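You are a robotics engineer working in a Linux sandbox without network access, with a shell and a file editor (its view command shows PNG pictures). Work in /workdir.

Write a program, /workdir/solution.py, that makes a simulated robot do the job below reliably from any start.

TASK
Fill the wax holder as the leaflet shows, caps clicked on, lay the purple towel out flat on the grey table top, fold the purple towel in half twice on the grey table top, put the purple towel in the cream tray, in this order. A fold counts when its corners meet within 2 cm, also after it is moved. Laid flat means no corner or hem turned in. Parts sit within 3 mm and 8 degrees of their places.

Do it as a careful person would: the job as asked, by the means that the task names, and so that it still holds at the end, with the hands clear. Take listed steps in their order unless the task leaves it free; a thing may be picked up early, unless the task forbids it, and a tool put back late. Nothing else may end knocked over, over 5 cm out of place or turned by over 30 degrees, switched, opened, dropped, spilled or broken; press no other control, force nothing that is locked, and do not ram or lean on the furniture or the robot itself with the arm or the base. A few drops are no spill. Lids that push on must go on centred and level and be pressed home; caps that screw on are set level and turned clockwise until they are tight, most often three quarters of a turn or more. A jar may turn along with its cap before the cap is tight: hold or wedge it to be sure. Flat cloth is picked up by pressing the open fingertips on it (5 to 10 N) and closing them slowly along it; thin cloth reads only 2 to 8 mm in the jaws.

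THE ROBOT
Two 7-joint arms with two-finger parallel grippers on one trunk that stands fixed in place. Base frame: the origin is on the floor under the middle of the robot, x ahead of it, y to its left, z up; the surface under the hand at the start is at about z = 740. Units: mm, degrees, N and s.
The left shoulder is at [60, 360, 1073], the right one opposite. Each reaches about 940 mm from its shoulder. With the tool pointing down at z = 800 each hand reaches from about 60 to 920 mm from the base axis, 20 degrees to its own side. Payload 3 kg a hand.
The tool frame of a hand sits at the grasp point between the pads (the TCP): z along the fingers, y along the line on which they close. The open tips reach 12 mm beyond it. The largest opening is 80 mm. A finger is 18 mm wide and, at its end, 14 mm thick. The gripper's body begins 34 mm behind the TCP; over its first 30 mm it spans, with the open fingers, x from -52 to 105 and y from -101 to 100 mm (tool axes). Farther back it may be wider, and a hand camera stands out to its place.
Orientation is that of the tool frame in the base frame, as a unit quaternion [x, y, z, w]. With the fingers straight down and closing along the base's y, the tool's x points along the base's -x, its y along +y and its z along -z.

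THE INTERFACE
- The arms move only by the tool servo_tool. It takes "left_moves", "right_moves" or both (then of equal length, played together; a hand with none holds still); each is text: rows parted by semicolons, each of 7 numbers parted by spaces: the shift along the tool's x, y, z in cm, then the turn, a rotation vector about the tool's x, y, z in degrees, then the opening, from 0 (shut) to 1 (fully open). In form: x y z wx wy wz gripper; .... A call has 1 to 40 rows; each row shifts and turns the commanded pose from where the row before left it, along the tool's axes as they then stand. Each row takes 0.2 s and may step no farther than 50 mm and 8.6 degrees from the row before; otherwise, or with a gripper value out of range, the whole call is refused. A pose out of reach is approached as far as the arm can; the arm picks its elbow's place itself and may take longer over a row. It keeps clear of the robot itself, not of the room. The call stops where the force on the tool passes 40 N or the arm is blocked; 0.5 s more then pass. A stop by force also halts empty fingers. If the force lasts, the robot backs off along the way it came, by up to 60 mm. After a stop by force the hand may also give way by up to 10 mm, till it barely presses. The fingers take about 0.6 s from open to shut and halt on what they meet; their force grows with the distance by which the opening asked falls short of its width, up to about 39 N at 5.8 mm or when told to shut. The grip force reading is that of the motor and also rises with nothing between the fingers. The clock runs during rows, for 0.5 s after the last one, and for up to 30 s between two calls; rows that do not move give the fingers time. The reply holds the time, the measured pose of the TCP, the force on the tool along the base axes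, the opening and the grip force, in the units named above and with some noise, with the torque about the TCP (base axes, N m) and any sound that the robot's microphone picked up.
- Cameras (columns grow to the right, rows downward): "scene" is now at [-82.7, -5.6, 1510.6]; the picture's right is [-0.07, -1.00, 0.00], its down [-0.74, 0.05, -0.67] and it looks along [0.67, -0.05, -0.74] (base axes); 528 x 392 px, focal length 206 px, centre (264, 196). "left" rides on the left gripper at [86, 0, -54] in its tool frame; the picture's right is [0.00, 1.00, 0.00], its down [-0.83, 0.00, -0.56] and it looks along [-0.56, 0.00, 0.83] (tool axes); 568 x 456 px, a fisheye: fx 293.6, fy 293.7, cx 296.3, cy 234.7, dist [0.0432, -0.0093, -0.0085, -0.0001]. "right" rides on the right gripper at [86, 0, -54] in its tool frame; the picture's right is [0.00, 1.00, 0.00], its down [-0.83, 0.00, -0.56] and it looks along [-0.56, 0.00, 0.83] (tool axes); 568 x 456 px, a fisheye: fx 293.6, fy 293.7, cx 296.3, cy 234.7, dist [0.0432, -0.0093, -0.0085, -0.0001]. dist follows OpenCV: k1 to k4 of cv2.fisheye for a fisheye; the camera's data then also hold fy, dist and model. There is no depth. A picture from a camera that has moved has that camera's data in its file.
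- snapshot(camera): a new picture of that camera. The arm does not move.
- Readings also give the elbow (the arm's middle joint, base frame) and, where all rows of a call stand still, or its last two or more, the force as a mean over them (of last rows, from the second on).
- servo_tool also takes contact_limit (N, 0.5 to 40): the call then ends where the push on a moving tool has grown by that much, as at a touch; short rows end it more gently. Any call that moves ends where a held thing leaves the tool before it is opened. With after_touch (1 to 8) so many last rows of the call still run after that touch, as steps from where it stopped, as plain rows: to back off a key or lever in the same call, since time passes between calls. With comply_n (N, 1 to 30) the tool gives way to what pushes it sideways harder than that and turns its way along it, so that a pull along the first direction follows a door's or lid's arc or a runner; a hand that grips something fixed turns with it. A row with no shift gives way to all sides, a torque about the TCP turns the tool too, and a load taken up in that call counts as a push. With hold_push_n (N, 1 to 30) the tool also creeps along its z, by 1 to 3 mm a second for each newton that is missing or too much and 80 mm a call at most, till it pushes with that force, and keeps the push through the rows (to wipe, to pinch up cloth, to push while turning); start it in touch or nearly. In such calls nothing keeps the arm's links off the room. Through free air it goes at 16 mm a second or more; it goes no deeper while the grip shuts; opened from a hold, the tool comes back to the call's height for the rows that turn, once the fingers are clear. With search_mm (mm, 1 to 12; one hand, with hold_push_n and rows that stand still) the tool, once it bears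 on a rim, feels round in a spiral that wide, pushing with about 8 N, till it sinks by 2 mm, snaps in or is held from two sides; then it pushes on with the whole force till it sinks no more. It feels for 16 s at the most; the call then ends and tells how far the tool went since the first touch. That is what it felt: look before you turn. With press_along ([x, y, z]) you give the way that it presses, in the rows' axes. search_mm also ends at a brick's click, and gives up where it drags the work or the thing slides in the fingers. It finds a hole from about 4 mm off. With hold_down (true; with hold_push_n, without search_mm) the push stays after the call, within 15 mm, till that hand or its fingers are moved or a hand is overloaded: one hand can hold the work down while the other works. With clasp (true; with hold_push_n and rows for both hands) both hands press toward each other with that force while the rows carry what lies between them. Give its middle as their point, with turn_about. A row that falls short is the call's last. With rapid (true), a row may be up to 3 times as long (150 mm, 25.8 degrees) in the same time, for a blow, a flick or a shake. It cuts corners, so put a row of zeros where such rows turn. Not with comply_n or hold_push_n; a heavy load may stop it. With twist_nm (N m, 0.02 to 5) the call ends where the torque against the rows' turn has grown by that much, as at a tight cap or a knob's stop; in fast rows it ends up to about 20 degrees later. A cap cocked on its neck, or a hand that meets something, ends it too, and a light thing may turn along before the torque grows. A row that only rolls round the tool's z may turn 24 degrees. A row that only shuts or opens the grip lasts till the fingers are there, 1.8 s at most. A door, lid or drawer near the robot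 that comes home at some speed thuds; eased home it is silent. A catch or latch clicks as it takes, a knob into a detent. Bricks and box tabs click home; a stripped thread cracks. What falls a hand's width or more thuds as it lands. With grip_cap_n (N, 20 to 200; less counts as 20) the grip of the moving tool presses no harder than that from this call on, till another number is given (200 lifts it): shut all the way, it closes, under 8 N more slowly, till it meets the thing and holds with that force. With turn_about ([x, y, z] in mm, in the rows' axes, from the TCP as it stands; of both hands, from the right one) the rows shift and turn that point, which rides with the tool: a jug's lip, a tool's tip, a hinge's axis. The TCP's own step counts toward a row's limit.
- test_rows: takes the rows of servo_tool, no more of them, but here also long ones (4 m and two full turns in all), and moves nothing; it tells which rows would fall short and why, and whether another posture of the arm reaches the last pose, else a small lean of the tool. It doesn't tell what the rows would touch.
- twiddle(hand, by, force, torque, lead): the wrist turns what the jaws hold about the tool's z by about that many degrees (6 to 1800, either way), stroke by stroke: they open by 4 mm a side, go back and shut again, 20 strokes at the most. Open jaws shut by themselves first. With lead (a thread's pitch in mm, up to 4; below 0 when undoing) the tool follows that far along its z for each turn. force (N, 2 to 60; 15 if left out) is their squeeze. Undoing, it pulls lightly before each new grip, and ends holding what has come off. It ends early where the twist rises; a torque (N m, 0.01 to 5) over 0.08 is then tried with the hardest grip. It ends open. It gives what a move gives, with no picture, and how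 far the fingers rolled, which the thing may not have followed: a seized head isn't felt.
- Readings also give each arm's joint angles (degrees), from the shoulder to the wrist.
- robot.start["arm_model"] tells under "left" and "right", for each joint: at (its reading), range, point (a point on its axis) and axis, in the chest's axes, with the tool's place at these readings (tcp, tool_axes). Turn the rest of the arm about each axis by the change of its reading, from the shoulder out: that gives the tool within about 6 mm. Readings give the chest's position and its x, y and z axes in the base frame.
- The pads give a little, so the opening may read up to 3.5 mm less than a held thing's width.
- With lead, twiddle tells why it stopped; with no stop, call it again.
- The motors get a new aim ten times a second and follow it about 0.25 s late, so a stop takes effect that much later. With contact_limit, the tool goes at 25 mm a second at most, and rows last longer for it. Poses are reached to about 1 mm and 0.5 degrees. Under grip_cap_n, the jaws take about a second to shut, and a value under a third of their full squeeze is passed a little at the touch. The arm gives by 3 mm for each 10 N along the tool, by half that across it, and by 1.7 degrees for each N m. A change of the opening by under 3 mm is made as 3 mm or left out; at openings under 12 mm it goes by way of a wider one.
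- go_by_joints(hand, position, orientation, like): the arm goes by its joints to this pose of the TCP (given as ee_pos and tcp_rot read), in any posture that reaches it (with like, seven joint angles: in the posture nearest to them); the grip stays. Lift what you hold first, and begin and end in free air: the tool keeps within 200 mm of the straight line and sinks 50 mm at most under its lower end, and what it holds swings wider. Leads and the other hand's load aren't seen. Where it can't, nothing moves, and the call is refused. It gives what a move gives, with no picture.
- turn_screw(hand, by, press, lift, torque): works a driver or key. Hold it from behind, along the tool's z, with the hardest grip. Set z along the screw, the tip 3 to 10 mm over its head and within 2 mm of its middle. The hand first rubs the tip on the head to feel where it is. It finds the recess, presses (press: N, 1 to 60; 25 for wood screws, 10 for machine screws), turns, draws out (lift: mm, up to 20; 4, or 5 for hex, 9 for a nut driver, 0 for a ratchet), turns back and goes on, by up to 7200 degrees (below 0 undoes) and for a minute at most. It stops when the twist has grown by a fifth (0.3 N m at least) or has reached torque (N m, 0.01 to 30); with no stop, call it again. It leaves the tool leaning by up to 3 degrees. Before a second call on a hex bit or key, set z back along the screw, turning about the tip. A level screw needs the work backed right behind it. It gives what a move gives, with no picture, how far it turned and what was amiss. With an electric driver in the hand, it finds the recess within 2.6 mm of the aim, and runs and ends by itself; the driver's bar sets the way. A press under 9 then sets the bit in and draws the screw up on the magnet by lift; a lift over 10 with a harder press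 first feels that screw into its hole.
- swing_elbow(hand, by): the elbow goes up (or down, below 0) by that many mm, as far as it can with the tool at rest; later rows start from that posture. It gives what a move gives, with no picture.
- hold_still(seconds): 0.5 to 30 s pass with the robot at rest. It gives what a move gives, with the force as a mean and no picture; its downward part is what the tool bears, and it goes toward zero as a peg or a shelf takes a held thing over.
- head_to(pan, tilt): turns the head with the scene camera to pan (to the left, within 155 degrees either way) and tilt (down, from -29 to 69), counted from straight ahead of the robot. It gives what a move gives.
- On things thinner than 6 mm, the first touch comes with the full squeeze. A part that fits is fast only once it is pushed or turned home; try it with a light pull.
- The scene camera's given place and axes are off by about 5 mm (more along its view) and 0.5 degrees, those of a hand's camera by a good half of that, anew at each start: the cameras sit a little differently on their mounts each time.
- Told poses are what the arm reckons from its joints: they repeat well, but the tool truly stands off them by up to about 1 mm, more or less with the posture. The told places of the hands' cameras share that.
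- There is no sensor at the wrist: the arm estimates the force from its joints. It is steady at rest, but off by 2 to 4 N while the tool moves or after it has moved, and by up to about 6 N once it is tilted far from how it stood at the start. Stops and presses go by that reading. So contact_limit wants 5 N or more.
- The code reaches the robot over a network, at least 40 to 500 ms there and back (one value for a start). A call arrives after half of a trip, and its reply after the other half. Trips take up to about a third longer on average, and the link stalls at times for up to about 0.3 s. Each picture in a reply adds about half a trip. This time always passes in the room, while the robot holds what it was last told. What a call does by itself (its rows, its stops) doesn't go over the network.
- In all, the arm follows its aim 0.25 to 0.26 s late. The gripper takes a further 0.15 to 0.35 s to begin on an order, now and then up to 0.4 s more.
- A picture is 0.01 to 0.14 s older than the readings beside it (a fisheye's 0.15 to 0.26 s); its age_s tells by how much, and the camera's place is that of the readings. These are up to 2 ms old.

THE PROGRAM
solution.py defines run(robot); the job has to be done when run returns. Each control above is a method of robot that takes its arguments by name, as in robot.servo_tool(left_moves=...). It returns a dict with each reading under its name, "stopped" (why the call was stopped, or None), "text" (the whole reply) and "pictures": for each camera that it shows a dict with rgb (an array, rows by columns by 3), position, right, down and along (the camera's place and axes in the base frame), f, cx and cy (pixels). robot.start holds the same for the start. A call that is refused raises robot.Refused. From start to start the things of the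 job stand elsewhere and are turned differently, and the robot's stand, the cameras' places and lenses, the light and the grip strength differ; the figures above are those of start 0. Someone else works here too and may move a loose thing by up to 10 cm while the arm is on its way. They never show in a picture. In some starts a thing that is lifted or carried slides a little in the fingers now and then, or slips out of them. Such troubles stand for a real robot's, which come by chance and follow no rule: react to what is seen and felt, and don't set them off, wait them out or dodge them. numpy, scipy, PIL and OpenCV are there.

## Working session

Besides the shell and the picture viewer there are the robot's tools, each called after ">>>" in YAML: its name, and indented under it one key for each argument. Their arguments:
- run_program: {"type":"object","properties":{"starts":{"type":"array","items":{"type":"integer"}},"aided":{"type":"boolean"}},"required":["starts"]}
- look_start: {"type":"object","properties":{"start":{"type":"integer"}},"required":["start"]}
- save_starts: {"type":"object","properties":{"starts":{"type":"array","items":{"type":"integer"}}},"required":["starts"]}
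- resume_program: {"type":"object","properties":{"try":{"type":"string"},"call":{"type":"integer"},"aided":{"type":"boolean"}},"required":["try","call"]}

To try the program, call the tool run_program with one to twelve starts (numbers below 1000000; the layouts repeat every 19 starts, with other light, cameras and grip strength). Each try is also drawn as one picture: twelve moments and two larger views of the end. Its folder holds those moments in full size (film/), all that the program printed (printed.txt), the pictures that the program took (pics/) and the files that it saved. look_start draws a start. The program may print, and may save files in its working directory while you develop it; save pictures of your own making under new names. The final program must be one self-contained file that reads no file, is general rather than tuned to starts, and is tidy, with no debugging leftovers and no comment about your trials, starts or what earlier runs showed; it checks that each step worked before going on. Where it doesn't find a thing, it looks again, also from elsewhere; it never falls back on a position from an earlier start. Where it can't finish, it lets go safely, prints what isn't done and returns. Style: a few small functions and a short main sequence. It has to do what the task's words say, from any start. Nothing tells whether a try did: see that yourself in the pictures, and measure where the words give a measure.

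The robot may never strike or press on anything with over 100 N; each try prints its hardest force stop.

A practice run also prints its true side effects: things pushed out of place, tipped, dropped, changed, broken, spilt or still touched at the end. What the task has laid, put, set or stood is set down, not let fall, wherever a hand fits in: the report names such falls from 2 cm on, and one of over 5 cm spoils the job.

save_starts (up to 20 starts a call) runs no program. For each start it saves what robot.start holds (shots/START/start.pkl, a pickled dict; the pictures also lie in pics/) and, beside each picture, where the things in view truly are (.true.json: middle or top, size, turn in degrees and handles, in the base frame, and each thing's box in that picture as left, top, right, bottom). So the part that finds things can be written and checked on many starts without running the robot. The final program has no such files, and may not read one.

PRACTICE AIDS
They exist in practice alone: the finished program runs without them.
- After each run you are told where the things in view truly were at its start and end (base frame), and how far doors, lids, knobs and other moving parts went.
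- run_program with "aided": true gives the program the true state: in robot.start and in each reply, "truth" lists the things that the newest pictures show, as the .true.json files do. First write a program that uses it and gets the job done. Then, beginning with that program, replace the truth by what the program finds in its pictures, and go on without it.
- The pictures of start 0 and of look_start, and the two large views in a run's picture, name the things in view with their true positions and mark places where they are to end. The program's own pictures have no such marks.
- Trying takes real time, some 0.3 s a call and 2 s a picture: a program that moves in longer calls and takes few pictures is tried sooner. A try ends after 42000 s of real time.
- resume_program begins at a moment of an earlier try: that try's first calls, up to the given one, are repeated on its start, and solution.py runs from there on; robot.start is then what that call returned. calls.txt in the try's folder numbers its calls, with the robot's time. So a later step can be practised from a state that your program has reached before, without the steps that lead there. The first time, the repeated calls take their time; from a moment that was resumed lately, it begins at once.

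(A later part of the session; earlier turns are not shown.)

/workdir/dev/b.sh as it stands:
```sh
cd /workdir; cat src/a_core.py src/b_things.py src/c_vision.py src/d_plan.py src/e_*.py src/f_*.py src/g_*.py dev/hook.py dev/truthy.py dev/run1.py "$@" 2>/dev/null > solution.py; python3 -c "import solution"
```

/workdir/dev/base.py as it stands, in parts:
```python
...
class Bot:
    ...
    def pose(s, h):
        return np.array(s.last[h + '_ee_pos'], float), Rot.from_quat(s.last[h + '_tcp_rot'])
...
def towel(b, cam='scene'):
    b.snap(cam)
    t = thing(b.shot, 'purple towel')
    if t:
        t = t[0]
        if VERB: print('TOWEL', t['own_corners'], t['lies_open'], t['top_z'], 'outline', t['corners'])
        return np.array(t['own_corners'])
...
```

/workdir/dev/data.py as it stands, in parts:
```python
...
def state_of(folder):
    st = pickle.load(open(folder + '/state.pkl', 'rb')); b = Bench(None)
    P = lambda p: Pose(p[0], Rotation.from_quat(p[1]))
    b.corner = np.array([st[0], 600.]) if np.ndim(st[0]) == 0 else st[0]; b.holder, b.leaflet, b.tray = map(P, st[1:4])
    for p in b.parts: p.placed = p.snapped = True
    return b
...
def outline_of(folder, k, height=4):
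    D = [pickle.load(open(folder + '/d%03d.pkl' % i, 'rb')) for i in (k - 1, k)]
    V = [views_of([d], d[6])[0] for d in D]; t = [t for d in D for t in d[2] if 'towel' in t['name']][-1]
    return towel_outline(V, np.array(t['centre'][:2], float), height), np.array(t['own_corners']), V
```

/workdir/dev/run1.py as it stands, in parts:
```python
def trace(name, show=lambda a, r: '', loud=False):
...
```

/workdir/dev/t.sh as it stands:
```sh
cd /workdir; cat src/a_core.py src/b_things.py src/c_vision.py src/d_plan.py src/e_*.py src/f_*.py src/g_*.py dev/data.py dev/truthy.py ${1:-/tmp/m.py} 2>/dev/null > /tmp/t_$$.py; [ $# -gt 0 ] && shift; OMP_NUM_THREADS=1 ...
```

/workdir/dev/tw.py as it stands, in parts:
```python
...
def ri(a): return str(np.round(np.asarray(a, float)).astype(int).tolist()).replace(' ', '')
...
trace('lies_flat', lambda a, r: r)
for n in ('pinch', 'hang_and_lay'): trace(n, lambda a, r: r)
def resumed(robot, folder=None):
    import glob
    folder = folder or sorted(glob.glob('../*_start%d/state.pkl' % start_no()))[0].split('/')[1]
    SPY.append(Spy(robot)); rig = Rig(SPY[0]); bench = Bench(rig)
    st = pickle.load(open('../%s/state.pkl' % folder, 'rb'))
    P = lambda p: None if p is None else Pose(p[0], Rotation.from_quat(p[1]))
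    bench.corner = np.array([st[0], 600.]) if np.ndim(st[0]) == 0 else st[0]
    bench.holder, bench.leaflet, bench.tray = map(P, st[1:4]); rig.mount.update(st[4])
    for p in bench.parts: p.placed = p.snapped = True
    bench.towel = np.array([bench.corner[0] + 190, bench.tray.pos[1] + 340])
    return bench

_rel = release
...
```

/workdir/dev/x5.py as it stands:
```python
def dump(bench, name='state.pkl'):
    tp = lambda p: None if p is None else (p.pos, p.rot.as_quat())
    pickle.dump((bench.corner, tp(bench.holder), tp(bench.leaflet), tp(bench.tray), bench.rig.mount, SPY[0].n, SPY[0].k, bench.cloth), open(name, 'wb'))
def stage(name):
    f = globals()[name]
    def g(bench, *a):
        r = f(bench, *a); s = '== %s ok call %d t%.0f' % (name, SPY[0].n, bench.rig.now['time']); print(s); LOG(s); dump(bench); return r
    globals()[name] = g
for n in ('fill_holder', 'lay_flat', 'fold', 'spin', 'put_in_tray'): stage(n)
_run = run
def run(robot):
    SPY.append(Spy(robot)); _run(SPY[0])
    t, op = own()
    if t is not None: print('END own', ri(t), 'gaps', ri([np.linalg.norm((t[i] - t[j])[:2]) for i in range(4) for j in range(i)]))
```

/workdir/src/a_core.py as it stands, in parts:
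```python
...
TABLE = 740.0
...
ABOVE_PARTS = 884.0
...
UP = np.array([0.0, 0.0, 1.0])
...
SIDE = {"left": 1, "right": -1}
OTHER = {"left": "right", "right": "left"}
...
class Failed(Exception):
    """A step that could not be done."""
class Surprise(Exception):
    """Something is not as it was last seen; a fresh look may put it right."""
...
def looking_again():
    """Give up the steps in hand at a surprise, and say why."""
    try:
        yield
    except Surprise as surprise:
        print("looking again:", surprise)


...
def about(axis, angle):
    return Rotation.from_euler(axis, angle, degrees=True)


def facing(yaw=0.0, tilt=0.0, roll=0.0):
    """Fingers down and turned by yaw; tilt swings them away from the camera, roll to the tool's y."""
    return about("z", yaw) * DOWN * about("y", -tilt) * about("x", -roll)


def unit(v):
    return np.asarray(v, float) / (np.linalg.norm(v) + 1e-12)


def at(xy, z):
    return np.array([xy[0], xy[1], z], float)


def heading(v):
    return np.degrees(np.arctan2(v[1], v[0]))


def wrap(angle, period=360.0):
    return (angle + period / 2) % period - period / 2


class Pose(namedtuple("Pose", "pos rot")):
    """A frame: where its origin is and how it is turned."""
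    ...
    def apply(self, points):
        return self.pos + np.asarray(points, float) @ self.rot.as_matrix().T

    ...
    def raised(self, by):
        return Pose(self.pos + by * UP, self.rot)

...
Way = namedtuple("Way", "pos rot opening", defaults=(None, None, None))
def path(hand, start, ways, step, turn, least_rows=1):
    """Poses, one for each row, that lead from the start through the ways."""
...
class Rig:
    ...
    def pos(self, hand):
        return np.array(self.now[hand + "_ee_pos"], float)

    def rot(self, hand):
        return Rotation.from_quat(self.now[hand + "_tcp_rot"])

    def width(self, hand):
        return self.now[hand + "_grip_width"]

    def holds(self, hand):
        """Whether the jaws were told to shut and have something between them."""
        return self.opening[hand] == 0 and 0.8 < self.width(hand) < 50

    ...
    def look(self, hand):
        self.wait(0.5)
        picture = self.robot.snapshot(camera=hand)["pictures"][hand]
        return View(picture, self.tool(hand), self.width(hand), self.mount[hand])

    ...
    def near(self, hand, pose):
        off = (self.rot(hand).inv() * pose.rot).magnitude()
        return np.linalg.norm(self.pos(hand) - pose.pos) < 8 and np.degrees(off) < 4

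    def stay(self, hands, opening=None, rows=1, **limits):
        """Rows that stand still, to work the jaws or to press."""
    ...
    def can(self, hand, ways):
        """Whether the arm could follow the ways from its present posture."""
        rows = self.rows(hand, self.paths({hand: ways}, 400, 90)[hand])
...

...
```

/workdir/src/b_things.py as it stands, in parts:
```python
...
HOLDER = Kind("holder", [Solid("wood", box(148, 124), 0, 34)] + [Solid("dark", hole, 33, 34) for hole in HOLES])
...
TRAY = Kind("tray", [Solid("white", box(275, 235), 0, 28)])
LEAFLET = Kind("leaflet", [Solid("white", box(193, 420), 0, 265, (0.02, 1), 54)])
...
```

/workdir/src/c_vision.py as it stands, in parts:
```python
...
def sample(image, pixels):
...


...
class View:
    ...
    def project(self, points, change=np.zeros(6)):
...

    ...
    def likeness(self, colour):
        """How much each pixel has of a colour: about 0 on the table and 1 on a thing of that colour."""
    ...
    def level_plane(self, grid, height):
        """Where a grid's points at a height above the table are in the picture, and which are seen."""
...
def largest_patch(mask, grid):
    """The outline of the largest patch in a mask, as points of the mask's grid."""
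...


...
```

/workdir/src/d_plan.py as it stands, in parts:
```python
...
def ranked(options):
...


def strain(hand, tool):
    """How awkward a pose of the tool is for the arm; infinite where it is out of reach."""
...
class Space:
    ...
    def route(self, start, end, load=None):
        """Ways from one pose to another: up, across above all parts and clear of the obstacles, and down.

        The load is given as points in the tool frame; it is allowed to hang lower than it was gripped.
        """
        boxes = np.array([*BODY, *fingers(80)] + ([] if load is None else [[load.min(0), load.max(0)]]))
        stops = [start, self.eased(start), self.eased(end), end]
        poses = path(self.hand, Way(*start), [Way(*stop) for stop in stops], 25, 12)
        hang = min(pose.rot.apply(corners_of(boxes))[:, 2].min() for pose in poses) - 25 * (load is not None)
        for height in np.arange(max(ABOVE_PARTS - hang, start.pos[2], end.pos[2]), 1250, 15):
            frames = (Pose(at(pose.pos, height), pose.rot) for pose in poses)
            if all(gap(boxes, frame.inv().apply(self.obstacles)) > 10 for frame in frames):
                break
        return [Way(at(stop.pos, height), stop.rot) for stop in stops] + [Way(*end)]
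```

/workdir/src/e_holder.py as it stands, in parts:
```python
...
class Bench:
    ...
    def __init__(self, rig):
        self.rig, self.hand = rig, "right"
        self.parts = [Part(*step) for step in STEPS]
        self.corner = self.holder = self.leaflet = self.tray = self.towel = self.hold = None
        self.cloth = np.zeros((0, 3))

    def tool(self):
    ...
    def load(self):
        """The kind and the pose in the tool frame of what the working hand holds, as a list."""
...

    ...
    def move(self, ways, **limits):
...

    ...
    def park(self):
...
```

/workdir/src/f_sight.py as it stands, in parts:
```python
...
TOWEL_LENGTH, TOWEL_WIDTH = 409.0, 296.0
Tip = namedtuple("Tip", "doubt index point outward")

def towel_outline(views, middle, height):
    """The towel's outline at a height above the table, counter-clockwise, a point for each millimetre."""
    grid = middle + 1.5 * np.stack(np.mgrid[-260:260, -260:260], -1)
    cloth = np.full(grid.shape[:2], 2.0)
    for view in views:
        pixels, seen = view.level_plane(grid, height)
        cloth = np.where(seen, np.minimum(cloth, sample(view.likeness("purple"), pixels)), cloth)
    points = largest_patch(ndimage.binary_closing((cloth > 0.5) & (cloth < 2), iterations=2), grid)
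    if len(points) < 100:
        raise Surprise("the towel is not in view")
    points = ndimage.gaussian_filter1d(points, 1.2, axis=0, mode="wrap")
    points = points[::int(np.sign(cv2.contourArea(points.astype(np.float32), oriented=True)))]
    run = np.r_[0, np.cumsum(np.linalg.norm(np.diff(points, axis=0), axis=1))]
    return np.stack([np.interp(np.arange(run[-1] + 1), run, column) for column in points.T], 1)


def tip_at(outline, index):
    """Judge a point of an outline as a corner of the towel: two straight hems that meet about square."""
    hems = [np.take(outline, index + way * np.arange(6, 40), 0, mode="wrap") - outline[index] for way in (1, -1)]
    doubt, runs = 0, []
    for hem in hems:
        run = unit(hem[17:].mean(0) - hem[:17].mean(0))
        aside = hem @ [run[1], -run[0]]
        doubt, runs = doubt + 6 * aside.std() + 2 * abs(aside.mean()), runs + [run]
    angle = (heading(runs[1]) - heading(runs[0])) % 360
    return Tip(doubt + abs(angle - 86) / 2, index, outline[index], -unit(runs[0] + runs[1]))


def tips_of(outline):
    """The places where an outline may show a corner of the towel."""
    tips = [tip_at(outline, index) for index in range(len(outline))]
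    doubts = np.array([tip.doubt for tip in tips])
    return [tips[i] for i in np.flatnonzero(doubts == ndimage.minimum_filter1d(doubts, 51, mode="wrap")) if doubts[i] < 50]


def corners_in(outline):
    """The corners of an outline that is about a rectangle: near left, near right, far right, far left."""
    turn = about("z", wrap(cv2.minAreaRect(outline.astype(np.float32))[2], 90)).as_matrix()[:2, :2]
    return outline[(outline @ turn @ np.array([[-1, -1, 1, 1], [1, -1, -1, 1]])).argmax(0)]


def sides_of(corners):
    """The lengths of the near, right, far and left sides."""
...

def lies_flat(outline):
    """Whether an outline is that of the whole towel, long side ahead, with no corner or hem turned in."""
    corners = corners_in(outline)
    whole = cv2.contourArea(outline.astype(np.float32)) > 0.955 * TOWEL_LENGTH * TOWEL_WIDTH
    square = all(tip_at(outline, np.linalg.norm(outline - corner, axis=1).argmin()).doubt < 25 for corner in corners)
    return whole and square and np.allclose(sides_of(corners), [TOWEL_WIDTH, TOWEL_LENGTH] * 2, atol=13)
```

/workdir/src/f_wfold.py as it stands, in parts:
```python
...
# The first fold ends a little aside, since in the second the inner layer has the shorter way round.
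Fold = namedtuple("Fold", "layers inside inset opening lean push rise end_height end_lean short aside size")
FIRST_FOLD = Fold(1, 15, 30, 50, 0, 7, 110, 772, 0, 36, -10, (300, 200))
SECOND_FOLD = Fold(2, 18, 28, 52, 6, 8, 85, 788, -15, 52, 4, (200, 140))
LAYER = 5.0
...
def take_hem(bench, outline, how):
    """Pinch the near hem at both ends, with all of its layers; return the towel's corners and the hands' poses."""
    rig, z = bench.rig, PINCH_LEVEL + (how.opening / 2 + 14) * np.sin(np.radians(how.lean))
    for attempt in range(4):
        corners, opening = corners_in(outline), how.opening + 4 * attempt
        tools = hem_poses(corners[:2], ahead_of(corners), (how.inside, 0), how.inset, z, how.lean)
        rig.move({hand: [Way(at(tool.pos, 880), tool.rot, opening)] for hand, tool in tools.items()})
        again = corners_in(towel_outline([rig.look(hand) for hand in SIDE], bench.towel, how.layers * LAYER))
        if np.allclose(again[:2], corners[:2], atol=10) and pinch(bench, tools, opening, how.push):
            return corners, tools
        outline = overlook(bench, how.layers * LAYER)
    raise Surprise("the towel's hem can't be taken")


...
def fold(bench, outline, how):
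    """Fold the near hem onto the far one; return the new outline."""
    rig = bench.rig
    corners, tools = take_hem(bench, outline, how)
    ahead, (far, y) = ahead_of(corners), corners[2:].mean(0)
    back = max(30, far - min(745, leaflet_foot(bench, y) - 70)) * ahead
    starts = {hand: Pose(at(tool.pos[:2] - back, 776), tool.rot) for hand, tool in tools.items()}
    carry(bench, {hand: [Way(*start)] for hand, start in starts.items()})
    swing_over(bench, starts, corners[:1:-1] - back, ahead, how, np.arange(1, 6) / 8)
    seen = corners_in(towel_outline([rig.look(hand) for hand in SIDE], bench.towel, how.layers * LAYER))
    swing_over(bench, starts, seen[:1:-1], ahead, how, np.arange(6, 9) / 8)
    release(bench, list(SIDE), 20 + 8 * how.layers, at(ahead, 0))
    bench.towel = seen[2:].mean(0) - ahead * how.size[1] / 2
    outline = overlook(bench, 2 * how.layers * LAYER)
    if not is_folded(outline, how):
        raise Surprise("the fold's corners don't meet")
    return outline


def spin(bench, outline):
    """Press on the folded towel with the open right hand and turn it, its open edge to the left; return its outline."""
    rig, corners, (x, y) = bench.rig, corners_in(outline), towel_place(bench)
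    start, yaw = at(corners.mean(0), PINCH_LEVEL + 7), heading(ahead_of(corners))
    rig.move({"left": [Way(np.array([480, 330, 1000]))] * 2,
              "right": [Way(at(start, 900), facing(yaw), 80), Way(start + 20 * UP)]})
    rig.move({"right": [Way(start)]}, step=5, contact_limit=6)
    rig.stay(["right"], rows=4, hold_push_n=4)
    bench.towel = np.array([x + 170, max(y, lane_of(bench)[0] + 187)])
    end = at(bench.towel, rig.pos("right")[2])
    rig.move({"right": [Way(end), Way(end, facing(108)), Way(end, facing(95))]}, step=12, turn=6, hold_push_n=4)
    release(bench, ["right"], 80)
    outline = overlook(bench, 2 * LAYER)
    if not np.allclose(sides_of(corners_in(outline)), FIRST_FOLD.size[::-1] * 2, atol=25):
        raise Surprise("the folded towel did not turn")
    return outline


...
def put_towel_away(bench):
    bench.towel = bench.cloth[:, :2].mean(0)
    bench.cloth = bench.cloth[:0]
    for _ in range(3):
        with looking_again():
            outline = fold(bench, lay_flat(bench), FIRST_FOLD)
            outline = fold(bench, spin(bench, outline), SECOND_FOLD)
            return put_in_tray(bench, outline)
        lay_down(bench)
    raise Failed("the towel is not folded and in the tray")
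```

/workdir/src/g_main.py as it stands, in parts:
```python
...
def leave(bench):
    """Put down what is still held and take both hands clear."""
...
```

```bash
cd /workdir && cp src/f_towel.py /tmp/f_towel_old.py && python3 - <<'EOF'
import re
p='src/f_sight.py'; s=open(p).read()
a=s.index('def towel_outline'); b=s.index('def corners_in')
s=s[:a]+'''def towel_outline(views, middle, height):
    """The towel's outline at a height above the table, counter-clockwise, a point for each millimetre."""
    grid = middle + 1.5 * np.stack(np.mgrid[-260:260, -260:260], -1)
    cloth = np.full(grid.shape[:2], 2.0)
    for view in views:
        pixels, seen = view.level_plane(grid, height)
        cloth = np.where(seen, np.minimum(cloth, sample(view.likeness("purple"), pixels)), cloth)
    points = largest_patch(ndimage.binary_closing((cloth > 0.5) & (cloth < 2), iterations=2), grid)
    if len(points) < 100:
        raise Surprise("the towel is not in view")
    points = ndimage.gaussian_filter1d(points, 1.2, axis=0, mode="wrap")
    points = points[::int(np.sign(cv2.contourArea(points.astype(np.float32), oriented=True)))]
    run = np.r_[0, np.cumsum(np.linalg.norm(np.diff(points, axis=0), axis=1))]
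    return np.stack([np.interp(np.arange(run[-1] + 1), run, column) for column in points.T], 1)


def tip_at(outline, index):
    """Judge a point of an outline as a corner of the towel: two straight hems that meet about square."""
    hems = [np.take(outline, index + way * np.arange(6, 40), 0, mode="wrap") - outline[index] for way in (1, -1)]
    doubt, runs = 0, []
    for hem in hems:
        run = unit(hem[17:].mean(0) - hem[:17].mean(0))
        aside = hem @ [run[1], -run[0]]
        doubt, runs = doubt + 4 * aside.std() + 2 * abs(aside.mean()), runs + [run]
    angle = (heading(runs[1]) - heading(runs[0])) % 360
    return Tip(doubt + max(0.6 * (angle - 90), 0.2 * (85 - angle), 0), index, outline[index], -unit(runs[0] + runs[1]))


def tips_of(outline):
    """The places where an outline may show a corner of the towel."""
    tips = [tip_at(outline, index) for index in range(len(outline))]
    doubts = np.array([tip.doubt for tip in tips])
    return [tips[i] for i in np.flatnonzero(doubts == ndimage.minimum_filter1d(doubts, 51, mode="wrap")) if doubts[i] < 50]


def bulk_at(views, tip):
    """How much the cloth at a tip stands up from the table, as a fold does and a corner doesn't."""
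    inward = [about("z", turn).apply(at(-tip.outward, 0))[:2] for turn in (-20, 0, 20)]
    spots = np.concatenate([tip.point + depth * np.array(inward) for depth in range(8, 33, 6)])
    high, low = ([view.project(np.insert(spots, 2, TABLE + height, axis=1)) for view in views] for height in (35, 5))
    filled = np.min([sample(view.likeness("purple"), pixels) for view, pixels in zip(views, high)], axis=0)
    shades = [np.log(sample(view.soft, pixels).sum(1) + 1) for view, pixels in zip(views, low)]
    return filled.mean() + 1.5 * (shades[0] - shades[-1]).std()


'''+s[b:]
a=s.index('def lies_flat')
s=s[:a]+'''def lies_flat(outline):
    """Whether an outline is that of the whole towel, long side ahead, with no corner or hem turned in."""
    corners = corners_in(outline)
    whole = cv2.contourArea(outline.astype(np.float32)) > 0.975 * TOWEL_LENGTH * TOWEL_WIDTH
    square = all(tip_at(outline, np.linalg.norm(outline - corner, axis=1).argmin()).doubt < 25 for corner in corners)
    return whole and square and np.allclose(sides_of(corners), [TOWEL_WIDTH - 4, TOWEL_LENGTH + 8] * 2, atol=14)
'''
open(p,'w').write(s)

p='src/d_plan.py'; s=open(p).read()
s=s.replace("""        for height in np.arange(max(ABOVE_PARTS - hang, start.pos[2], end.pos[2]), 1250, 15):
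""","""        lowest = max(ABOVE_PARTS - hang, start.pos[2], end.pos[2])
        for height in np.arange(lowest, max(lowest + 1, 1250), 15):
""")
open(p,'w').write(s)
p='src/e_holder.py'; s=open(p).read()
s=s.replace("self.corner = self.holder = self.leaflet = self.tray = self.towel = self.hold = None","self.corner = self.holder = self.leaflet = self.tray = self.hold = self.towel = self.place = None")
open(p,'w').write(s)
EOF
cat > src/f_towel.py <<'EOF'


# ---------------------------------------------------------------- handling the towel

AHEAD, ACROSS = np.eye(3)[:2]
PINCH_LEVEL = TABLE + 15
# The course that lays the hanging towel toward the robot: how far ahead of the near hem's place, and how high.
COURSE = [(440, 1180), (440, 1155), (300, 1050), (185, 950), (97, 850), (60, 795), (40, 768)]
Corner = namedtuple("Corner", "hand tip hem")


def leaning(hand, pos, rot):
    """A pose of the tool, leant ahead or back as little as lets the arm reach it with ease."""
    poses = [(abs(angle), Pose(pos, about("y", angle) * rot)) for angle in range(-55, 56, 5)]
    return min(poses, key=lambda pose: 1.5 * pose[0] + strain(hand, pose[1]))[1]


def lane_of(bench):
    """The right and left bounds of the free stretch of table between the tray and the holder."""
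    return bench.tray.apply(TRAY.skin)[:, 1].max(), bench.holder.apply(HOLDER.skin)[:, 1].min()


def leaflet_foot(bench, y):
    """How far ahead the towel can lie at a place in the lane."""
    ends = bench.leaflet.apply(LEAFLET.solids[0].corners[[2, 1]])
    return np.interp([y - TOWEL_WIDTH / 2, y + TOWEL_WIDTH / 2], ends[:, 1], ends[:, 0]).min()


def far_limit(bench, y):
    """How far ahead the upright hands can work at a place in the lane."""
    return min(745, leaflet_foot(bench, y) - 105)


def towel_place(bench):
    """Where the middle of the flat towel's near hem is to lie, for the hands to work on it most easily."""
    right, left = lane_of(bench)
    spaces, options = [bench.space(hand=hand) for hand in SIDE], []
    for y in np.arange(right + 155, max(left - 150, right + 160), 8):
        x, far = min(max(bench.corner[0] + 20, 300), leaflet_foot(bench, y) - TOWEL_LENGTH - 3), far_limit(bench, y)
        costs = [space.cost(Pose(np.array([ahead, y + side * 125, z]), facing(-90 * side)), 50)
                 for space, side in zip(spaces, SIDE.values())
                 for ahead, z in ((x + 15, 760), (x + 60, 795), (x + 100, 850), (far - 90, 850), (far - 35, 772))]
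        options.append((np.minimum(costs, 200).sum() + abs(y) / 5 + max(0, right + 195 - y), x, y))
    return np.array(min(options)[1:])


def carry(bench, ways, **limits):
    """Move hands that hold the towel."""
    arrived = bench.rig.move(ways, **{"step": 18, **limits})
    if not all(bench.rig.holds(hand) for hand in ways):
        raise Surprise("the towel slipped out")
    return arrived


def look_down(bench):
    """The views of both hands from above the towel."""
    rig, (x, y), ways = bench.rig, bench.towel, {}
    for hand, side in SIDE.items():
        above = np.array([np.clip(x, 400, 720), np.clip(y, -330, 250) + 110 * side, 1000])
        ways[hand] = [Way(at(rig.pos(hand), max(rig.pos(hand)[2], 950))),
                      Way(*leaning(hand, above, facing(-90 * side, -10)), 80)]
    rig.move(ways)
    return [rig.look(hand) for hand in SIDE]


def overlook(bench, height=4):
    """Find the towel's outline at a height above the table."""
    for _ in range(3):
        middle, bench.views = bench.towel, look_down(bench)
        outline = towel_outline(bench.views, middle, height)
        bench.towel = (outline.min(0) + outline.max(0)) / 2
        if np.linalg.norm(bench.towel - middle) < 70:
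            break
    return outline


def step_aside(bench, hand):
    bench.hand = hand
    bench.park()


def release(bench, hands, opening, onward=np.zeros(3)):
    """Open the jaws, the trailing finger at rest, and leave upward, brushing the hem onward."""
    rig = bench.rig
    stops = [(opening / 2, 0), (opening / 2, 0), (opening / 2, 0), (opening / 2, 12), (55, 20), (55, 85)]
    rig.move({hand: [Way(rig.pos(hand) + by * onward + lift * UP, None, opening) for by, lift in stops]
              for hand in hands}, step=20)


def pinch(bench, tools, opening, push, least=0):
    """Press the open fingertips on the cloth and shut them along it; tell whether all hands hold enough of it."""
    rig, hands = bench.rig, list(tools)
    if not rig.move({hand: [Way(*tool.raised(70), opening), Way(*tool.raised(30))] for hand, tool in tools.items()}):
        return False
    rig.move({hand: [Way(*tool)] for hand, tool in tools.items()}, step=5, contact_limit=10)
    rig.stay(hands, rows=4, hold_push_n=push)
    rig.stay(hands, 0, hold_push_n=push)
    rig.move({hand: [Way(tool.pos + 22 * UP)] for hand, tool in tools.items()}, step=10)
    rig.stay(hands, 0)
    if all(rig.holds(hand) and rig.width(hand) > least for hand in hands):
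        return True
    release(bench, hands, opening)


def corner_pinch(tip, turn, tilt):
    """The pose of the tool at a corner, turned from its bisector toward one of the hems."""
    inward = heading(tip.outward) + 180
    return Pose(at(tip.point, PINCH_LEVEL) + about("z", inward + turn / 4).apply([29, 0, 0]), facing(inward + turn, tilt))


def corner_pinches(bench, hand, tip, hem):
    """Turns and tilts with which a hand can take a corner, the best first; hem is 1 or -1 for the hem to close across."""
    space, options = bench.space(hand=hand), []
    for turn, tilt in product((-60, -45, -30, 30, 45, 60), range(-30, 41, 10)):
        cost = space.cost(corner_pinch(tip, turn, tilt).raised(4), 60)
        options.append((cost + abs(tilt) + 2 * min(abs(turn + 45 * hem), 50), turn, tilt))
    return ranked(options)


def choose_corners(bench, outline, luck):
    """The likeliest two corners of a short hem, the far one first; failing that, one corner to draw the towel out by."""
    options, corners = [], {hand: [] for hand in SIDE}
    for tip in tips_of(outline):
        doubt = tip.doubt + 16 * bulk_at(bench.views, tip) + 30 * (tip.point[0] < bench.corner[0]) + luck()
        for hand, hem in product(SIDE, (1, -1)):
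            for cost, _, _ in corner_pinches(bench, hand, tip, hem)[:1]:
                corners[hand].append((doubt + cost / 12, Corner(hand, tip, hem)))
                options.append((doubt + cost / 12 + 65, [Corner(hand, tip, hem)]))
    for (one, left), (other, right) in product(*corners.values()):
        length, span = left.hem * (right.tip.index - left.tip.index) % len(outline), left.tip.point - right.tip.point
        if left.hem != right.hem and np.linalg.norm(span) > 170 and span[1] > -0.2 * abs(span[0]):
            misfit = max((length - 295) / 5, (275 - length) / 8, 0)
            options.append((one + other + misfit + 4 * right.hem, [left, right][::1 if span[0] > 0 else -1]))
    if not options:
        raise Surprise("the towel can't be reached")
    return ranked(options)[0][1]


def take_corner(bench, hand, tip, hem):
    """Pinch a corner, if need be with the hand turned another way; tell whether the jaws shut across the given hem."""
    rig, tried = bench.rig, []
    for _, turn, tilt in corner_pinches(bench, hand, tip, hem):
        tool, opening = corner_pinch(tip, turn, tilt), 52 + 6 * len(tried)
        ways = [Way(at(rig.pos(hand), 915)), Way(at(tool.pos, 915), tool.rot, opening), Way(at(tool.pos, 840))]
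        if any(abs(turn - other) < 25 for other in tried) or not rig.can(hand, ways + [Way(*tool)]):
            continue
        if not rig.move({hand: ways}):
            break
        tips = tips_of(towel_outline([rig.look(hand)], tip.point, 6))
        again = min(tips, key=lambda one: one.doubt + np.linalg.norm(one.point - tip.point) / 2, default=None)
        if again is None or np.linalg.norm(again.point - tip.point) > 45:
            break
        swing = wrap(heading(again.outward) - heading(tip.outward))
        if pinch(bench, {hand: corner_pinch(again, turn - swing + np.clip(swing, -15, 15), tilt)}, opening, 7):
            return turn * hem < 0
        tried.append(turn)
    raise Surprise("the towel's corner can't be taken")


def make_room(bench, hand, pivot):
    """Swing and lean a hand that holds a corner to its own side, about the corner that the other hand is to take."""
    tool = bench.rig.tool(hand)
    hem = at(tool.pos[:2] - pivot, 0)
    for lean, swing in product((30, 20, 10), (15, 0)):
        turn = about("z", np.clip(wrap(90 * SIDE[hand] - heading(hem)), -swing, swing))
        aside = Pose(at(pivot, 805) + 0.93 * turn.apply(hem), about("x", -lean * SIDE[hand]) * turn * tool.rot)
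        if np.isfinite(bench.space(hand=hand).cost(aside, 20)):
            return carry(bench, {hand: [Way(*aside)]})


def take_corners(bench, corners):
    """Take the corners one after the other; tell whether they are a flat hem that is held truly."""
    step_aside(bench, OTHER[corners[0].hand])
    true = take_corner(bench, *corners[0])
    for corner in corners[1:]:
        make_room(bench, OTHER[corner.hand], corner.tip.point)
        true &= take_corner(bench, *corner)
    span = np.linalg.norm(corners[0].tip.point - corners[-1].tip.point)
    return true and abs(span - TOWEL_WIDTH) < 25 and max(corner.tip.doubt for corner in corners) < 25


def abreast(hands, x, y, z, span):
    """Ways that hold the towel's corners side by side, with the jaws across the hem."""
    return {hand: Way(*leaning(hand, np.array([x, y + SIDE[hand] * span / 2, z]), facing(-90 * SIDE[hand])))
            for hand in hands}


def in_step(stops):
    """Each hand's ways, from a list of stops for the hands together."""
    return {hand: [stop[hand] for stop in stops] for hand in stops[0]}


def hang(bench, hands):
    """Lift the held corners till the towel hangs, and stretch the hem between them; return the hands' span."""
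    rig, y, span = bench.rig, bench.place[1], 190 * (len(hands) - 1)
    x = np.clip(bench.place[0] + 200, 500, 620)
    lifted, ends = {hand: Way(at(rig.pos(hand), 900), rig.rot(hand)) for hand in hands}, abreast(hands, x, y, 1180, span)
    half = {hand: path(hand, lifted[hand], [ends[hand]], np.inf, np.inf, 2)[0] for hand in hands}
    middle = np.mean([way.pos for way in half.values()], axis=0)
    half = {hand: Way(middle + max(span / 2, np.linalg.norm(way.pos - middle)) * unit(way.pos - middle), way.rot)
            for hand, way in half.items()}
    carry(bench, in_step([lifted, half, ends]))
    if span:
        carry(bench, in_step([abreast(hands, x, y, 1180, 290)]), step=2, contact_limit=5)
        span = rig.pos("left")[1] - rig.pos("right")[1] - 6
    return span


def lay(bench, hands, toward):
    """Lay the towel toward the robot at its place, or away from it, which brings its free corners near."""
    span, (x, y) = hang(bench, hands), bench.place
    course = [(x + ahead, z) for ahead, z in COURSE]
    if not toward:
        x = max(bench.corner[0] + 80, 385)
        course = [(min(x + TOWEL_LENGTH - ahead, far_limit(bench, y) + 45, leaflet_foot(bench, y) - 105), z)
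                  for ahead, z in COURSE]
    stops = [abreast(hands, ahead, y, z, span) for ahead, z in course]
    if not carry(bench, in_step(stops), step=15):
        carry(bench, in_step(stops[-3:]))
    release(bench, hands, 26, -AHEAD * toward)
    bench.towel = np.array([min(x + TOWEL_LENGTH / 2, (x + course[-1][0]) / 2 + 200 * toward), y])


def lay_down(bench):
    """Lay down whatever the hands still hold of the towel."""
    for _ in SIDE:
        hands = [hand for hand in SIDE if bench.rig.holds(hand)]
        with looking_again():
            if len(hands) == 1:
                step_aside(bench, OTHER[hands[0]])
            if hands:
                lay(bench, hands, toward=False)


def lay_flat(bench):
    """Lay the towel out, again if need be, till it is flat; return its outline."""
    dice, in_a_row = np.random.default_rng(), 0
    for attempt in range(14):
        with looking_again():
            outline = overlook(bench)
            if lies_flat(outline):
                return outline
            true = take_corners(bench, choose_corners(bench, outline, lambda: dice.normal(0, attempt / 2)))
            in_a_row = in_a_row + 1 if true and in_a_row < 2 else 0
            if in_a_row:
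                lay(bench, list(SIDE), toward=True)
        lay_down(bench)
    raise Failed("the towel does not lie flat")
EOF
python3 - <<'EOF'
p='/workdir/src/f_wfold.py'; s=open(p).read()
s=s.replace('Fold = namedtuple("Fold", "layers inside inset opening lean push rise end_height end_lean short aside size")\nFIRST_FOLD = Fold(1, 15, 30, 50, 0, 7, 110, 772, 0, 36, -10, (300, 200))\nSECOND_FOLD = Fold(2, 18, 28, 52, 6, 8, 85, 788, -15, 52, 4, (200, 140))',
 'Fold = namedtuple("Fold", "layers inside inset opening lean push least rise end_height end_lean short aside size")\nFIRST_FOLD = Fold(1, 15, 30, 50, 0, 7, 0, 110, 772, 0, 36, -10, (296, 204))\nSECOND_FOLD = Fold(2, 18, 28, 52, 6, 8, 5.6, 85, 788, -15, 52, 4, (200, 144))')
s=s.replace("pinch(bench, tools, opening, how.push):","pinch(bench, tools, opening, how.push, how.least):")
s=s.replace("back = max(30, far - min(745, leaflet_foot(bench, y) - 70)) * ahead","back = max(30, far - min(745, far_limit(bench, y) + 35)) * ahead")
s=s.replace("starts = {hand: Pose(at(tool.pos[:2] - back, 776), tool.rot) for hand, tool in tools.items()}\n    carry(bench, {hand: [Way(*start)] for hand, start in starts.items()})",
"starts = {hand: Pose(at(tool.pos[:2] - back, 776), tool.rot) for hand, tool in tools.items()}\n    carry(bench, {hand: [Way(*leaning(hand, *start))] for hand, start in starts.items()})")
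s=s.replace("corners_in(outline), towel_place(bench)","corners_in(outline), bench.place")
s=s.replace("    bench.cloth = bench.cloth[:0]\n","    bench.cloth = bench.cloth[:0]\n    bench.place = towel_place(bench)\n")
open(p,'w').write(s)
p='/workdir/src/e_holder.py'; s=open(p).read()
s=s.replace("        self.cloth = np.zeros((0, 3))\n","        self.cloth, self.views = np.zeros((0, 3)), []\n")
open(p,'w').write(s)
p='/workdir/dev/tw.py'; s=open(p).read()
s=s.replace("for n in ('pinch', 'hang_and_lay'): trace(n, lambda a, r: r)","for n in ('pinch', 'hang', 'take_corners', 'towel_place'): trace(n, lambda a, r: r)\ntrace('lay', lambda a, r: a[1])")
s=s.replace("    return bench\n","    bench.place = towel_place(bench)\n    return bench\n")
open(p,'w').write(s)
EOF
cat > /tmp/m.py <<'EOF'
for f in ['runs/049_start%d'%s for s in (171,183,178,176,189)]+['runs/036_start%d'%s for s in (134,136,137,141,147)]:
    b=state_of(f); print(f[-3:], int(f[-3:])%19, ri(b.corner[0]), ri(lane_of(b)), ri(towel_place(b)), end='; ')
print()
rows=pickle.load(open('/tmp/tips.pkl','rb'))
for _,f,k,area,o,own in rows:
    s=int(f.split('start')[1]); b=state_of(sorted(glob.glob('runs/*_start%d/state.pkl'%s))[0][:-10]); o,own,b.views=outline_of(f,k)
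    c=choose_corners(b,o,lambda:0); idx=[int(np.linalg.norm(own[:,:2]-x.tip.point,axis=1).argmin()) if np.linalg.norm(own[:,:2]-x.tip.point,axis=1).min()<15 else -1 for x in c]
    print(s,k,'%.2f'%area,idx,'OK' if sorted(idx) in ([0,1],[2,3]) else '',end=' | ')
EOF
sh dev/t.sh
```

```text
171 0 382 [-260,245] [402,-10]; 183 12 282 [-254,102] [296,-60]; 178 7 482 [-260,395] [502,-2]; 176 5 338 [-386,197] [358,0]; 189 18 430 [-198,184] [450,-44]; 134 1 486 [-210,329] [506,0]; 136 3 434 [-210,271] [454,0]; 137 4 434 [-310,171] [454,-44]; 141 8 486 [-260,187] [506,-50]; 147 14 434 [-202,184] [454,-8]; 
147 4 0.24 [2, 3] OK | 147 6 0.27 [2, 3] OK | 147 8 0.29 [2, 3] OK | 147 10 0.32 [2, 3] OK | 147 12 0.36 [2, 3] OK | 147 13 0.87 [-1, -1]  | 147 12 0.94 [1, 0] OK | 147 24 0.94 [0, 1] OK | 147 30 0.93 [2, 3] OK | 147 36 0.95 [2, 3] OK | 147 12 0.94 [2, 3] OK | 147 24 0.95 [3, 2] OK | 147 9 0.90 [0, 1] OK | 171 61 0.25 [2, 3] OK | 171 66 0.84 [2, 3] OK | 171 93 0.46 [0, 1] OK | 176 54 0.24 [2, 3] OK | 176 59 0.97 [3, 2] OK | 178 55 0.25 [2, 3] OK | 178 61 0.20 [0, 3]  | 178 67 0.38 [0, 3]  | 178 73 0.53 [1, -1]  | 178 77 0.58 [-1, 3]  | 178 82 0.19 [3]  | 178 87 0.23 [3]  | 178 92 0.18 [-1]  | 183 70 0.25 [2, 3] OK | 183 74 0.95 [2, 3] OK | 183 78 0.49 [-1, 2]  | 183 84 0.46 [1, 2]  | 183 90 0.58 [2, 1]  | 183 96 0.84 [3, -1]  | 183 99 0.81 [0, 1] OK | 183 105 0.20 [2, 0]  | 189 48 0.24 [2, 3] OK | 189 53 0.90 [1, 0] OK | 189 57 0.86 [3, 2] OK | 189 63 0.74 [2, 3] OK | 189 69 0.81 [2, 3] OK | 189 74 0.49 [0, 1] OK | 189 80 0.78 [0, 1] OK | 189 17 0.87 [3, 2] OK | 
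```

```bash
cd /workdir && cat > dev/x7.py <<'EOF'
def run(robot):
    bench = resumed(robot); bench.cloth = at(bench.towel, 750)[None]
    try: put_towel_away(bench)
    except (Failed, Surprise) as e: print(repr(e))
    leave(bench)
    t, op = own()
    if t is not None: print('END own', ri(t), 'gaps', ri([np.linalg.norm((t[i] - t[j])[:2]) for i in range(4) for j in range(i)]))
EOF
sh dev/b.sh dev/tw.py dev/x5.py dev/x7.py; cat > dev/ov.sh <<'EOF'
# usage: ov.sh run_folder...   short towel history
for d in "$@"; do echo "## $d"; grep -E "^   # (OVER|choose_corners|==|.*RAISED|lay |REL)|stopped in|out of reach|left the tool" runs/$d/log.txt | grep -v "test_rows\|changed by as much" | sed -n '/fill_holder ok\|OVER/,$p' | sed -E 's/^   # //; s/seen .* sides/sides/; s/own .* open/open/; s/ [0-9.]+s / /; s/choose_corners/cc/; s/\x27//g; s/F\[.* t[0-9.]+ //' | grep -v "${X:-^REL}" | cut -c1-${W:-190}; done
EOF
```

```text
(no output)
```

>>> resume_program:
  try: "049_start183"
  call: 276
  aided: true

```text
start 183: the program ran to its end; ended at 989 s after 456 calls; force stops 0; side effects: none; picture: runs/051_start183/film.png
truly, at the start (base frame, mm): wooden holder middle [448.0, 165.0, 757.0], turned -1.0 degrees; yellow wax cartridge middle [567.0, 313.0, 800.0], turned -175.0 degrees; pink wax cartridge middle [760.0, 365.0, 800.0], turned -33.0 degrees; green oil bottle middle [639.0, 441.0, 788.0], turned -133.0 degrees; blue talc shaker middle [692.0, 276.0, 780.0], turned -173.0 degrees; cartridge cap middle [809.0, 297.0, 753.0], turned 166.0 degrees; cartridge cap middle [625.0, 125.0, 753.0], turned -76.0 degrees; talc cap middle [446.0, 298.0, 748.0], turned 98.0 degrees; purple towel middle [500.0, -66.0, 769.0], its own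 corners [[436.0, -130.0, 743.0], [536.0, -70.0, 744.0], [603.0, 44.0, 754.0], [366.0, -45.0, 743.0]], 27% lying open; grey table top top [660.0, -50.0, 740.0], turned -90.0 degrees; cream tray inside top [465.0, -385.0, 744.0], turned -90.0 degrees; waxing leaflet middle [808.0, 13.0, 873.0], turned -91.0 degrees; cream tray middle [465.0, -385.0, 754.0], turned -90.0 degrees
truly, at the end (base frame, mm): wooden holder middle [448.0, 165.0, 757.0], turned -1.0 degrees; yellow wax cartridge middle [413.0, 198.0, 806.0], turned 179.0 degrees; pink wax cartridge middle [485.0, 197.0, 806.0], turned 179.0 degrees; green oil bottle middle [411.0, 138.0, 794.0], turned 175.0 degrees; blue talc shaker middle [484.0, 137.0, 786.0], turned -108.0 degrees; cartridge cap middle [413.0, 198.0, 859.0], turned 179.0 degrees; cartridge cap middle [485.0, 197.0, 859.0], turned 179.0 degrees; talc cap middle [484.0, 137.0, 825.0], turned 123.0 degrees; purple towel middle [533.0, -53.0, 761.0], its own corners [[369.0, -65.0, 743.0], [409.0, -78.0, 764.0], [577.0, -124.0, 743.0], [503.0, -18.0, 743.0]], 27% lying open; grey table top top [660.0, -50.0, 740.0], turned -90.0 degrees; cream tray middle [465.0, -385.0, 754.0], turned -90.0 degrees
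looking again: the towel's corner can't be taken
looking again: the towel's corner can't be taken
looking again: the towel's corner can't be taken
looking again: the towel's corner can't be taken
looking again: the towel's corner can't be taken
looking again: the towel's corner can't be taken
looking again: the towel's corner can't be taken
looking again: the towel's corner can't be taken
looking again: the towel's corner can't be taken
looking again: the towel's corner can't be taken
looking again: the towel's corner can't be taken
looking again: the towel's corner can't be taken
Failed('the towel does not lie flat')
END own [[369,-65,743],[409,-78,764],[577,-124,743],[503,-18,743]] gaps [42,216,174,142,112,129]
```

```bash
cd /workdir && sh dev/ov.sh $(ls runs | tail -1)
```

```text
## 051_start183
OVER d002 sides [120,155,148,231] area 0.247 open 0.27 gaps [117,241,132,110,172,253]
cc [(left, 11, [601,42], 26, 1), (right, 11, [367,-46], 170, -1)]
lay [left, right]
OVER d007 sides [287,187,288,278] area 0.615 open 0.62 gaps [240,260,246,69,306,281]
cc [(left, 10, [635,77], 50, 1), (right, 12, [366,8], 153, -1)]
77 servo_tool {} | l n11 [280.0,64.7,804.6] [right hand out of reach, approached as far as the arm can: row 8 (row 8: joint 4 at its end (1 is at the shoulder); short by 5.0 mm and 0.0 degre
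lay [left, right]
78 servo_tool {} | l n10 [280.0,64.8,841.4] [right hand out of reach, approached as far as the arm can: row 1 (row 1: joint 4 at its end (1 is at the shoulder); short by 38.0 mm and 0.0 degr
OVER d011 sides [286,285,250,315] area 0.679 open 0.75 gaps [291,340,188,226,374,293]
cc [(left, 15, [607,32], 19, -1), (right, 10, [564,-215], -52, 1)]
83 servo_tool {} | r n22 [281.1,-183.5,798.1] [right hand out of reach, approached as far as the arm can: row 1 (row 1: joint 4 at its end (1 is at the shoulder); short by 44.0 mm and 0.0 de
take_corners RAISED Surprise("the towels corner cant be taken")
88 servo_tool {} | l n9 [581.9,16.4,866.8] [right hand out of reach, approached as far as the arm can: row 1 (row 1: joint 4 at its end (1 is at the shoulder); short by 38.0 mm and 0.0 degre
OVER d014 sides [281,278,312,325] area 0.733 open 0.75 gaps [291,340,188,226,374,293]
cc [(left, 10, [581,93], 47, -1), (right, 12, [554,-218], -52, 1)]
93 servo_tool {} | r n22 [281.0,-183.5,798.1] [right hand out of reach, approached as far as the arm can: row 1 (row 1: joint 4 at its end (1 is at the shoulder); short by 44.0 mm and 0.0 de
take_corners RAISED Surprise("the towels corner cant be taken")
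122 servo_tool {} | r n22 [281.0,-183.5,798.1] [right hand out of reach, approached as far as the arm can: row 1 (row 1: joint 4 at its end (1 is at the shoulder); short by 44.0 mm and 0.0 d
lay [left]
127 servo_tool {} | l n10 [603.6,-58.7,876.9] [right hand out of reach, approached as far as the arm can: row 1 (row 1: joint 4 at its end (1 is at the shoulder); short by 38.0 mm and 0.0 de
OVER d017 sides [168,302,99,213] area 0.338 open 0.32 gaps [256,154,162,73,304,225]
cc [(left, 29, [537,30], 66, 1), (right, 12, [324,-125], -151, -1)]
132 servo_tool {} | r n22 [281.0,-183.5,798.1] [right hand out of reach, approached as far as the arm can: row 1 (row 1: joint 4 at its end (1 is at the shoulder); short by 44.0 mm and 0.0 d
take_corners RAISED Surprise("the towels corner cant be taken")
180 servo_tool {} | r n22 [281.0,-183.5,798.1] [right hand out of reach, approached as far as the arm can: row 1 (row 1: joint 4 at its end (1 is at the shoulder); short by 44.0 mm and 0.0 d
lay [left]
186 servo_tool {} | l n10 [603.3,-58.0,869.0] [right hand out of reach, approached as far as the arm can: row 1 (row 1: joint 4 at its end (1 is at the shoulder); short by 38.0 mm and 0.0 de
191 servo_tool {} | l n13 [603.4,-57.9,888.8] [right hand out of reach, approached as far as the arm can: row 1 (row 1: joint 4 at its end (1 is at the shoulder); short by 38.0 mm and 0.0 de
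196 servo_tool {} | l n12 [603.2,-57.7,904.1] [right hand out of reach, approached as far as the arm can: row 1 (row 1: joint 4 at its end (1 is at the shoulder); short by 38.0 mm and 0.0 de
OVER d024 sides [210,113,181,149] area 0.247 open 0.24 gaps [92,128,52,92,104,97]
cc [(right, 9, [606,-219], -85, -1), (left, 14, [462,-63], 142, 1)]
take_corners RAISED Surprise("the towels corner cant be taken")
236 servo_tool {} | l n18 [481.8,520.7,1061.1] [right hand out of reach, approached as far as the arm can: row 1 (row 1: joint 4 at its end (1 is at the shoulder); short by 38.0 mm and 0.0 d
OVER d026 sides [75,225,124,185] area 0.152 open 0.24 gaps [92,128,52,92,104,97]
cc [(right, 17, [692,-161], -57, -1), (left, 18, [475,-122], -123, 1)]
take_corners RAISED Surprise("the towels corner cant be taken")
249 servo_tool {} | l n17 [480.3,519.6,1060.8] [right hand out of reach, approached as far as the arm can: row 1 (row 1: joint 4 at its end (1 is at the shoulder); short by 38.0 mm and 0.0 d
OVER d028 sides [76,226,124,184] area 0.157 open 0.24 gaps [92,128,52,92,104,97]
cc [(right, 15, [692,-162], -56, -1), (left, 20, [475,-122], -122, 1)]
take_corners RAISED Surprise("the towels corner cant be taken")
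262 servo_tool {} | l n17 [480.3,519.6,1060.8] [right hand out of reach, approached as far as the arm can: row 1 (row 1: joint 4 at its end (1 is at the shoulder); short by 38.0 mm and 0.0 d
OVER d030 sides [77,223,131,181] area 0.154 open 0.24 gaps [92,128,52,92,104,97]
cc [(right, 14, [691,-161], -56, -1), (left, 19, [475,-122], -124, 1)]
take_corners RAISED Surprise("the towels corner cant be taken")
275 servo_tool {} | l n17 [480.3,519.6,1060.8] [right hand out of reach, approached as far as the arm can: row 1 (row 1: joint 4 at its end (1 is at the shoulder); short by 38.0 mm and 0.0 d
OVER d032 sides [74,224,124,187] area 0.153 open 0.24 gaps [92,128,52,92,104,97]
cc [(right, 14, [692,-162], -56, -1), (left, 20, [475,-122], -123, 1)]
take_corners RAISED Surprise("the towels corner cant be taken")
288 servo_tool {} | l n17 [480.3,519.6,1060.8] [right hand out of reach, approached as far as the arm can: row 1 (row 1: joint 4 at its end (1 is at the shoulder); short by 38.0 mm and 0.0 d
OVER d034 sides [78,223,124,184] area 0.153 open 0.24 gaps [92,128,52,92,104,97]
cc [(left, 29, [579,13], 104, 1), (right, 18, [474,-122], -124, -1)]
293 servo_tool {} | r n22 [281.0,-183.5,798.1] [right hand out of reach, approached as far as the arm can: row 1 (row 1: joint 4 at its end (1 is at the shoulder); short by 44.0 mm and 0.0 d
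take_corners RAISED Surprise("the towels corner cant be taken")
341 servo_tool {} | r n22 [281.0,-183.5,798.1] [right hand out of reach, approached as far as the arm can: row 1 (row 1: joint 4 at its end (1 is at the shoulder); short by 44.0 mm and 0.0 d
lay [left]
347 servo_tool {} | l n10 [600.9,-57.9,870.6] [right hand out of reach, approached as far as the arm can: row 1 (row 1: joint 4 at its end (1 is at the shoulder); short by 38.0 mm and 0.0 de
OVER d037 sides [146,258,110,229] area 0.268 open 0.27 gaps [42,216,174,142,112,129]
cc [(right, 5, [539,-129], -177, -1), (left, 16, [371,-63], -156, 1)]
take_corners RAISED Surprise("the towels corner cant be taken")
390 servo_tool {} | l n17 [480.3,520.0,1059.6] [right hand out of reach, approached as far as the arm can: row 1 (row 1: joint 4 at its end (1 is at the shoulder); short by 38.0 mm and 0.0 d
OVER d039 sides [79,202,105,137] area 0.128 open 0.27 gaps [42,216,174,142,112,129]
cc [(right, 24, [645,-119], -62, -1), (left, 15, [445,-93], -159, 1)]
take_corners RAISED Surprise("the towels corner cant be taken")
417 servo_tool {} | l n17 [480.6,520.5,1059.6] [right hand out of reach, approached as far as the arm can: row 1 (row 1: joint 4 at its end (1 is at the shoulder); short by 38.0 mm and 0.0 d
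OVER d041 sides [80,204,106,137] area 0.128 open 0.27 gaps [42,216,174,142,112,129]
cc [(right, 28, [643,-119], -64, -1), (left, 18, [443,-91], -163, 1)]
take_corners RAISED Surprise("the towels corner cant be taken")
448 servo_tool {} | r n22 [281.0,-183.5,798.1] [right hand out of reach, approached as far as the arm can: row 1 (row 1: joint 4 at its end (1 is at the shoulder); short by 44.0 mm and 0.0 d
```

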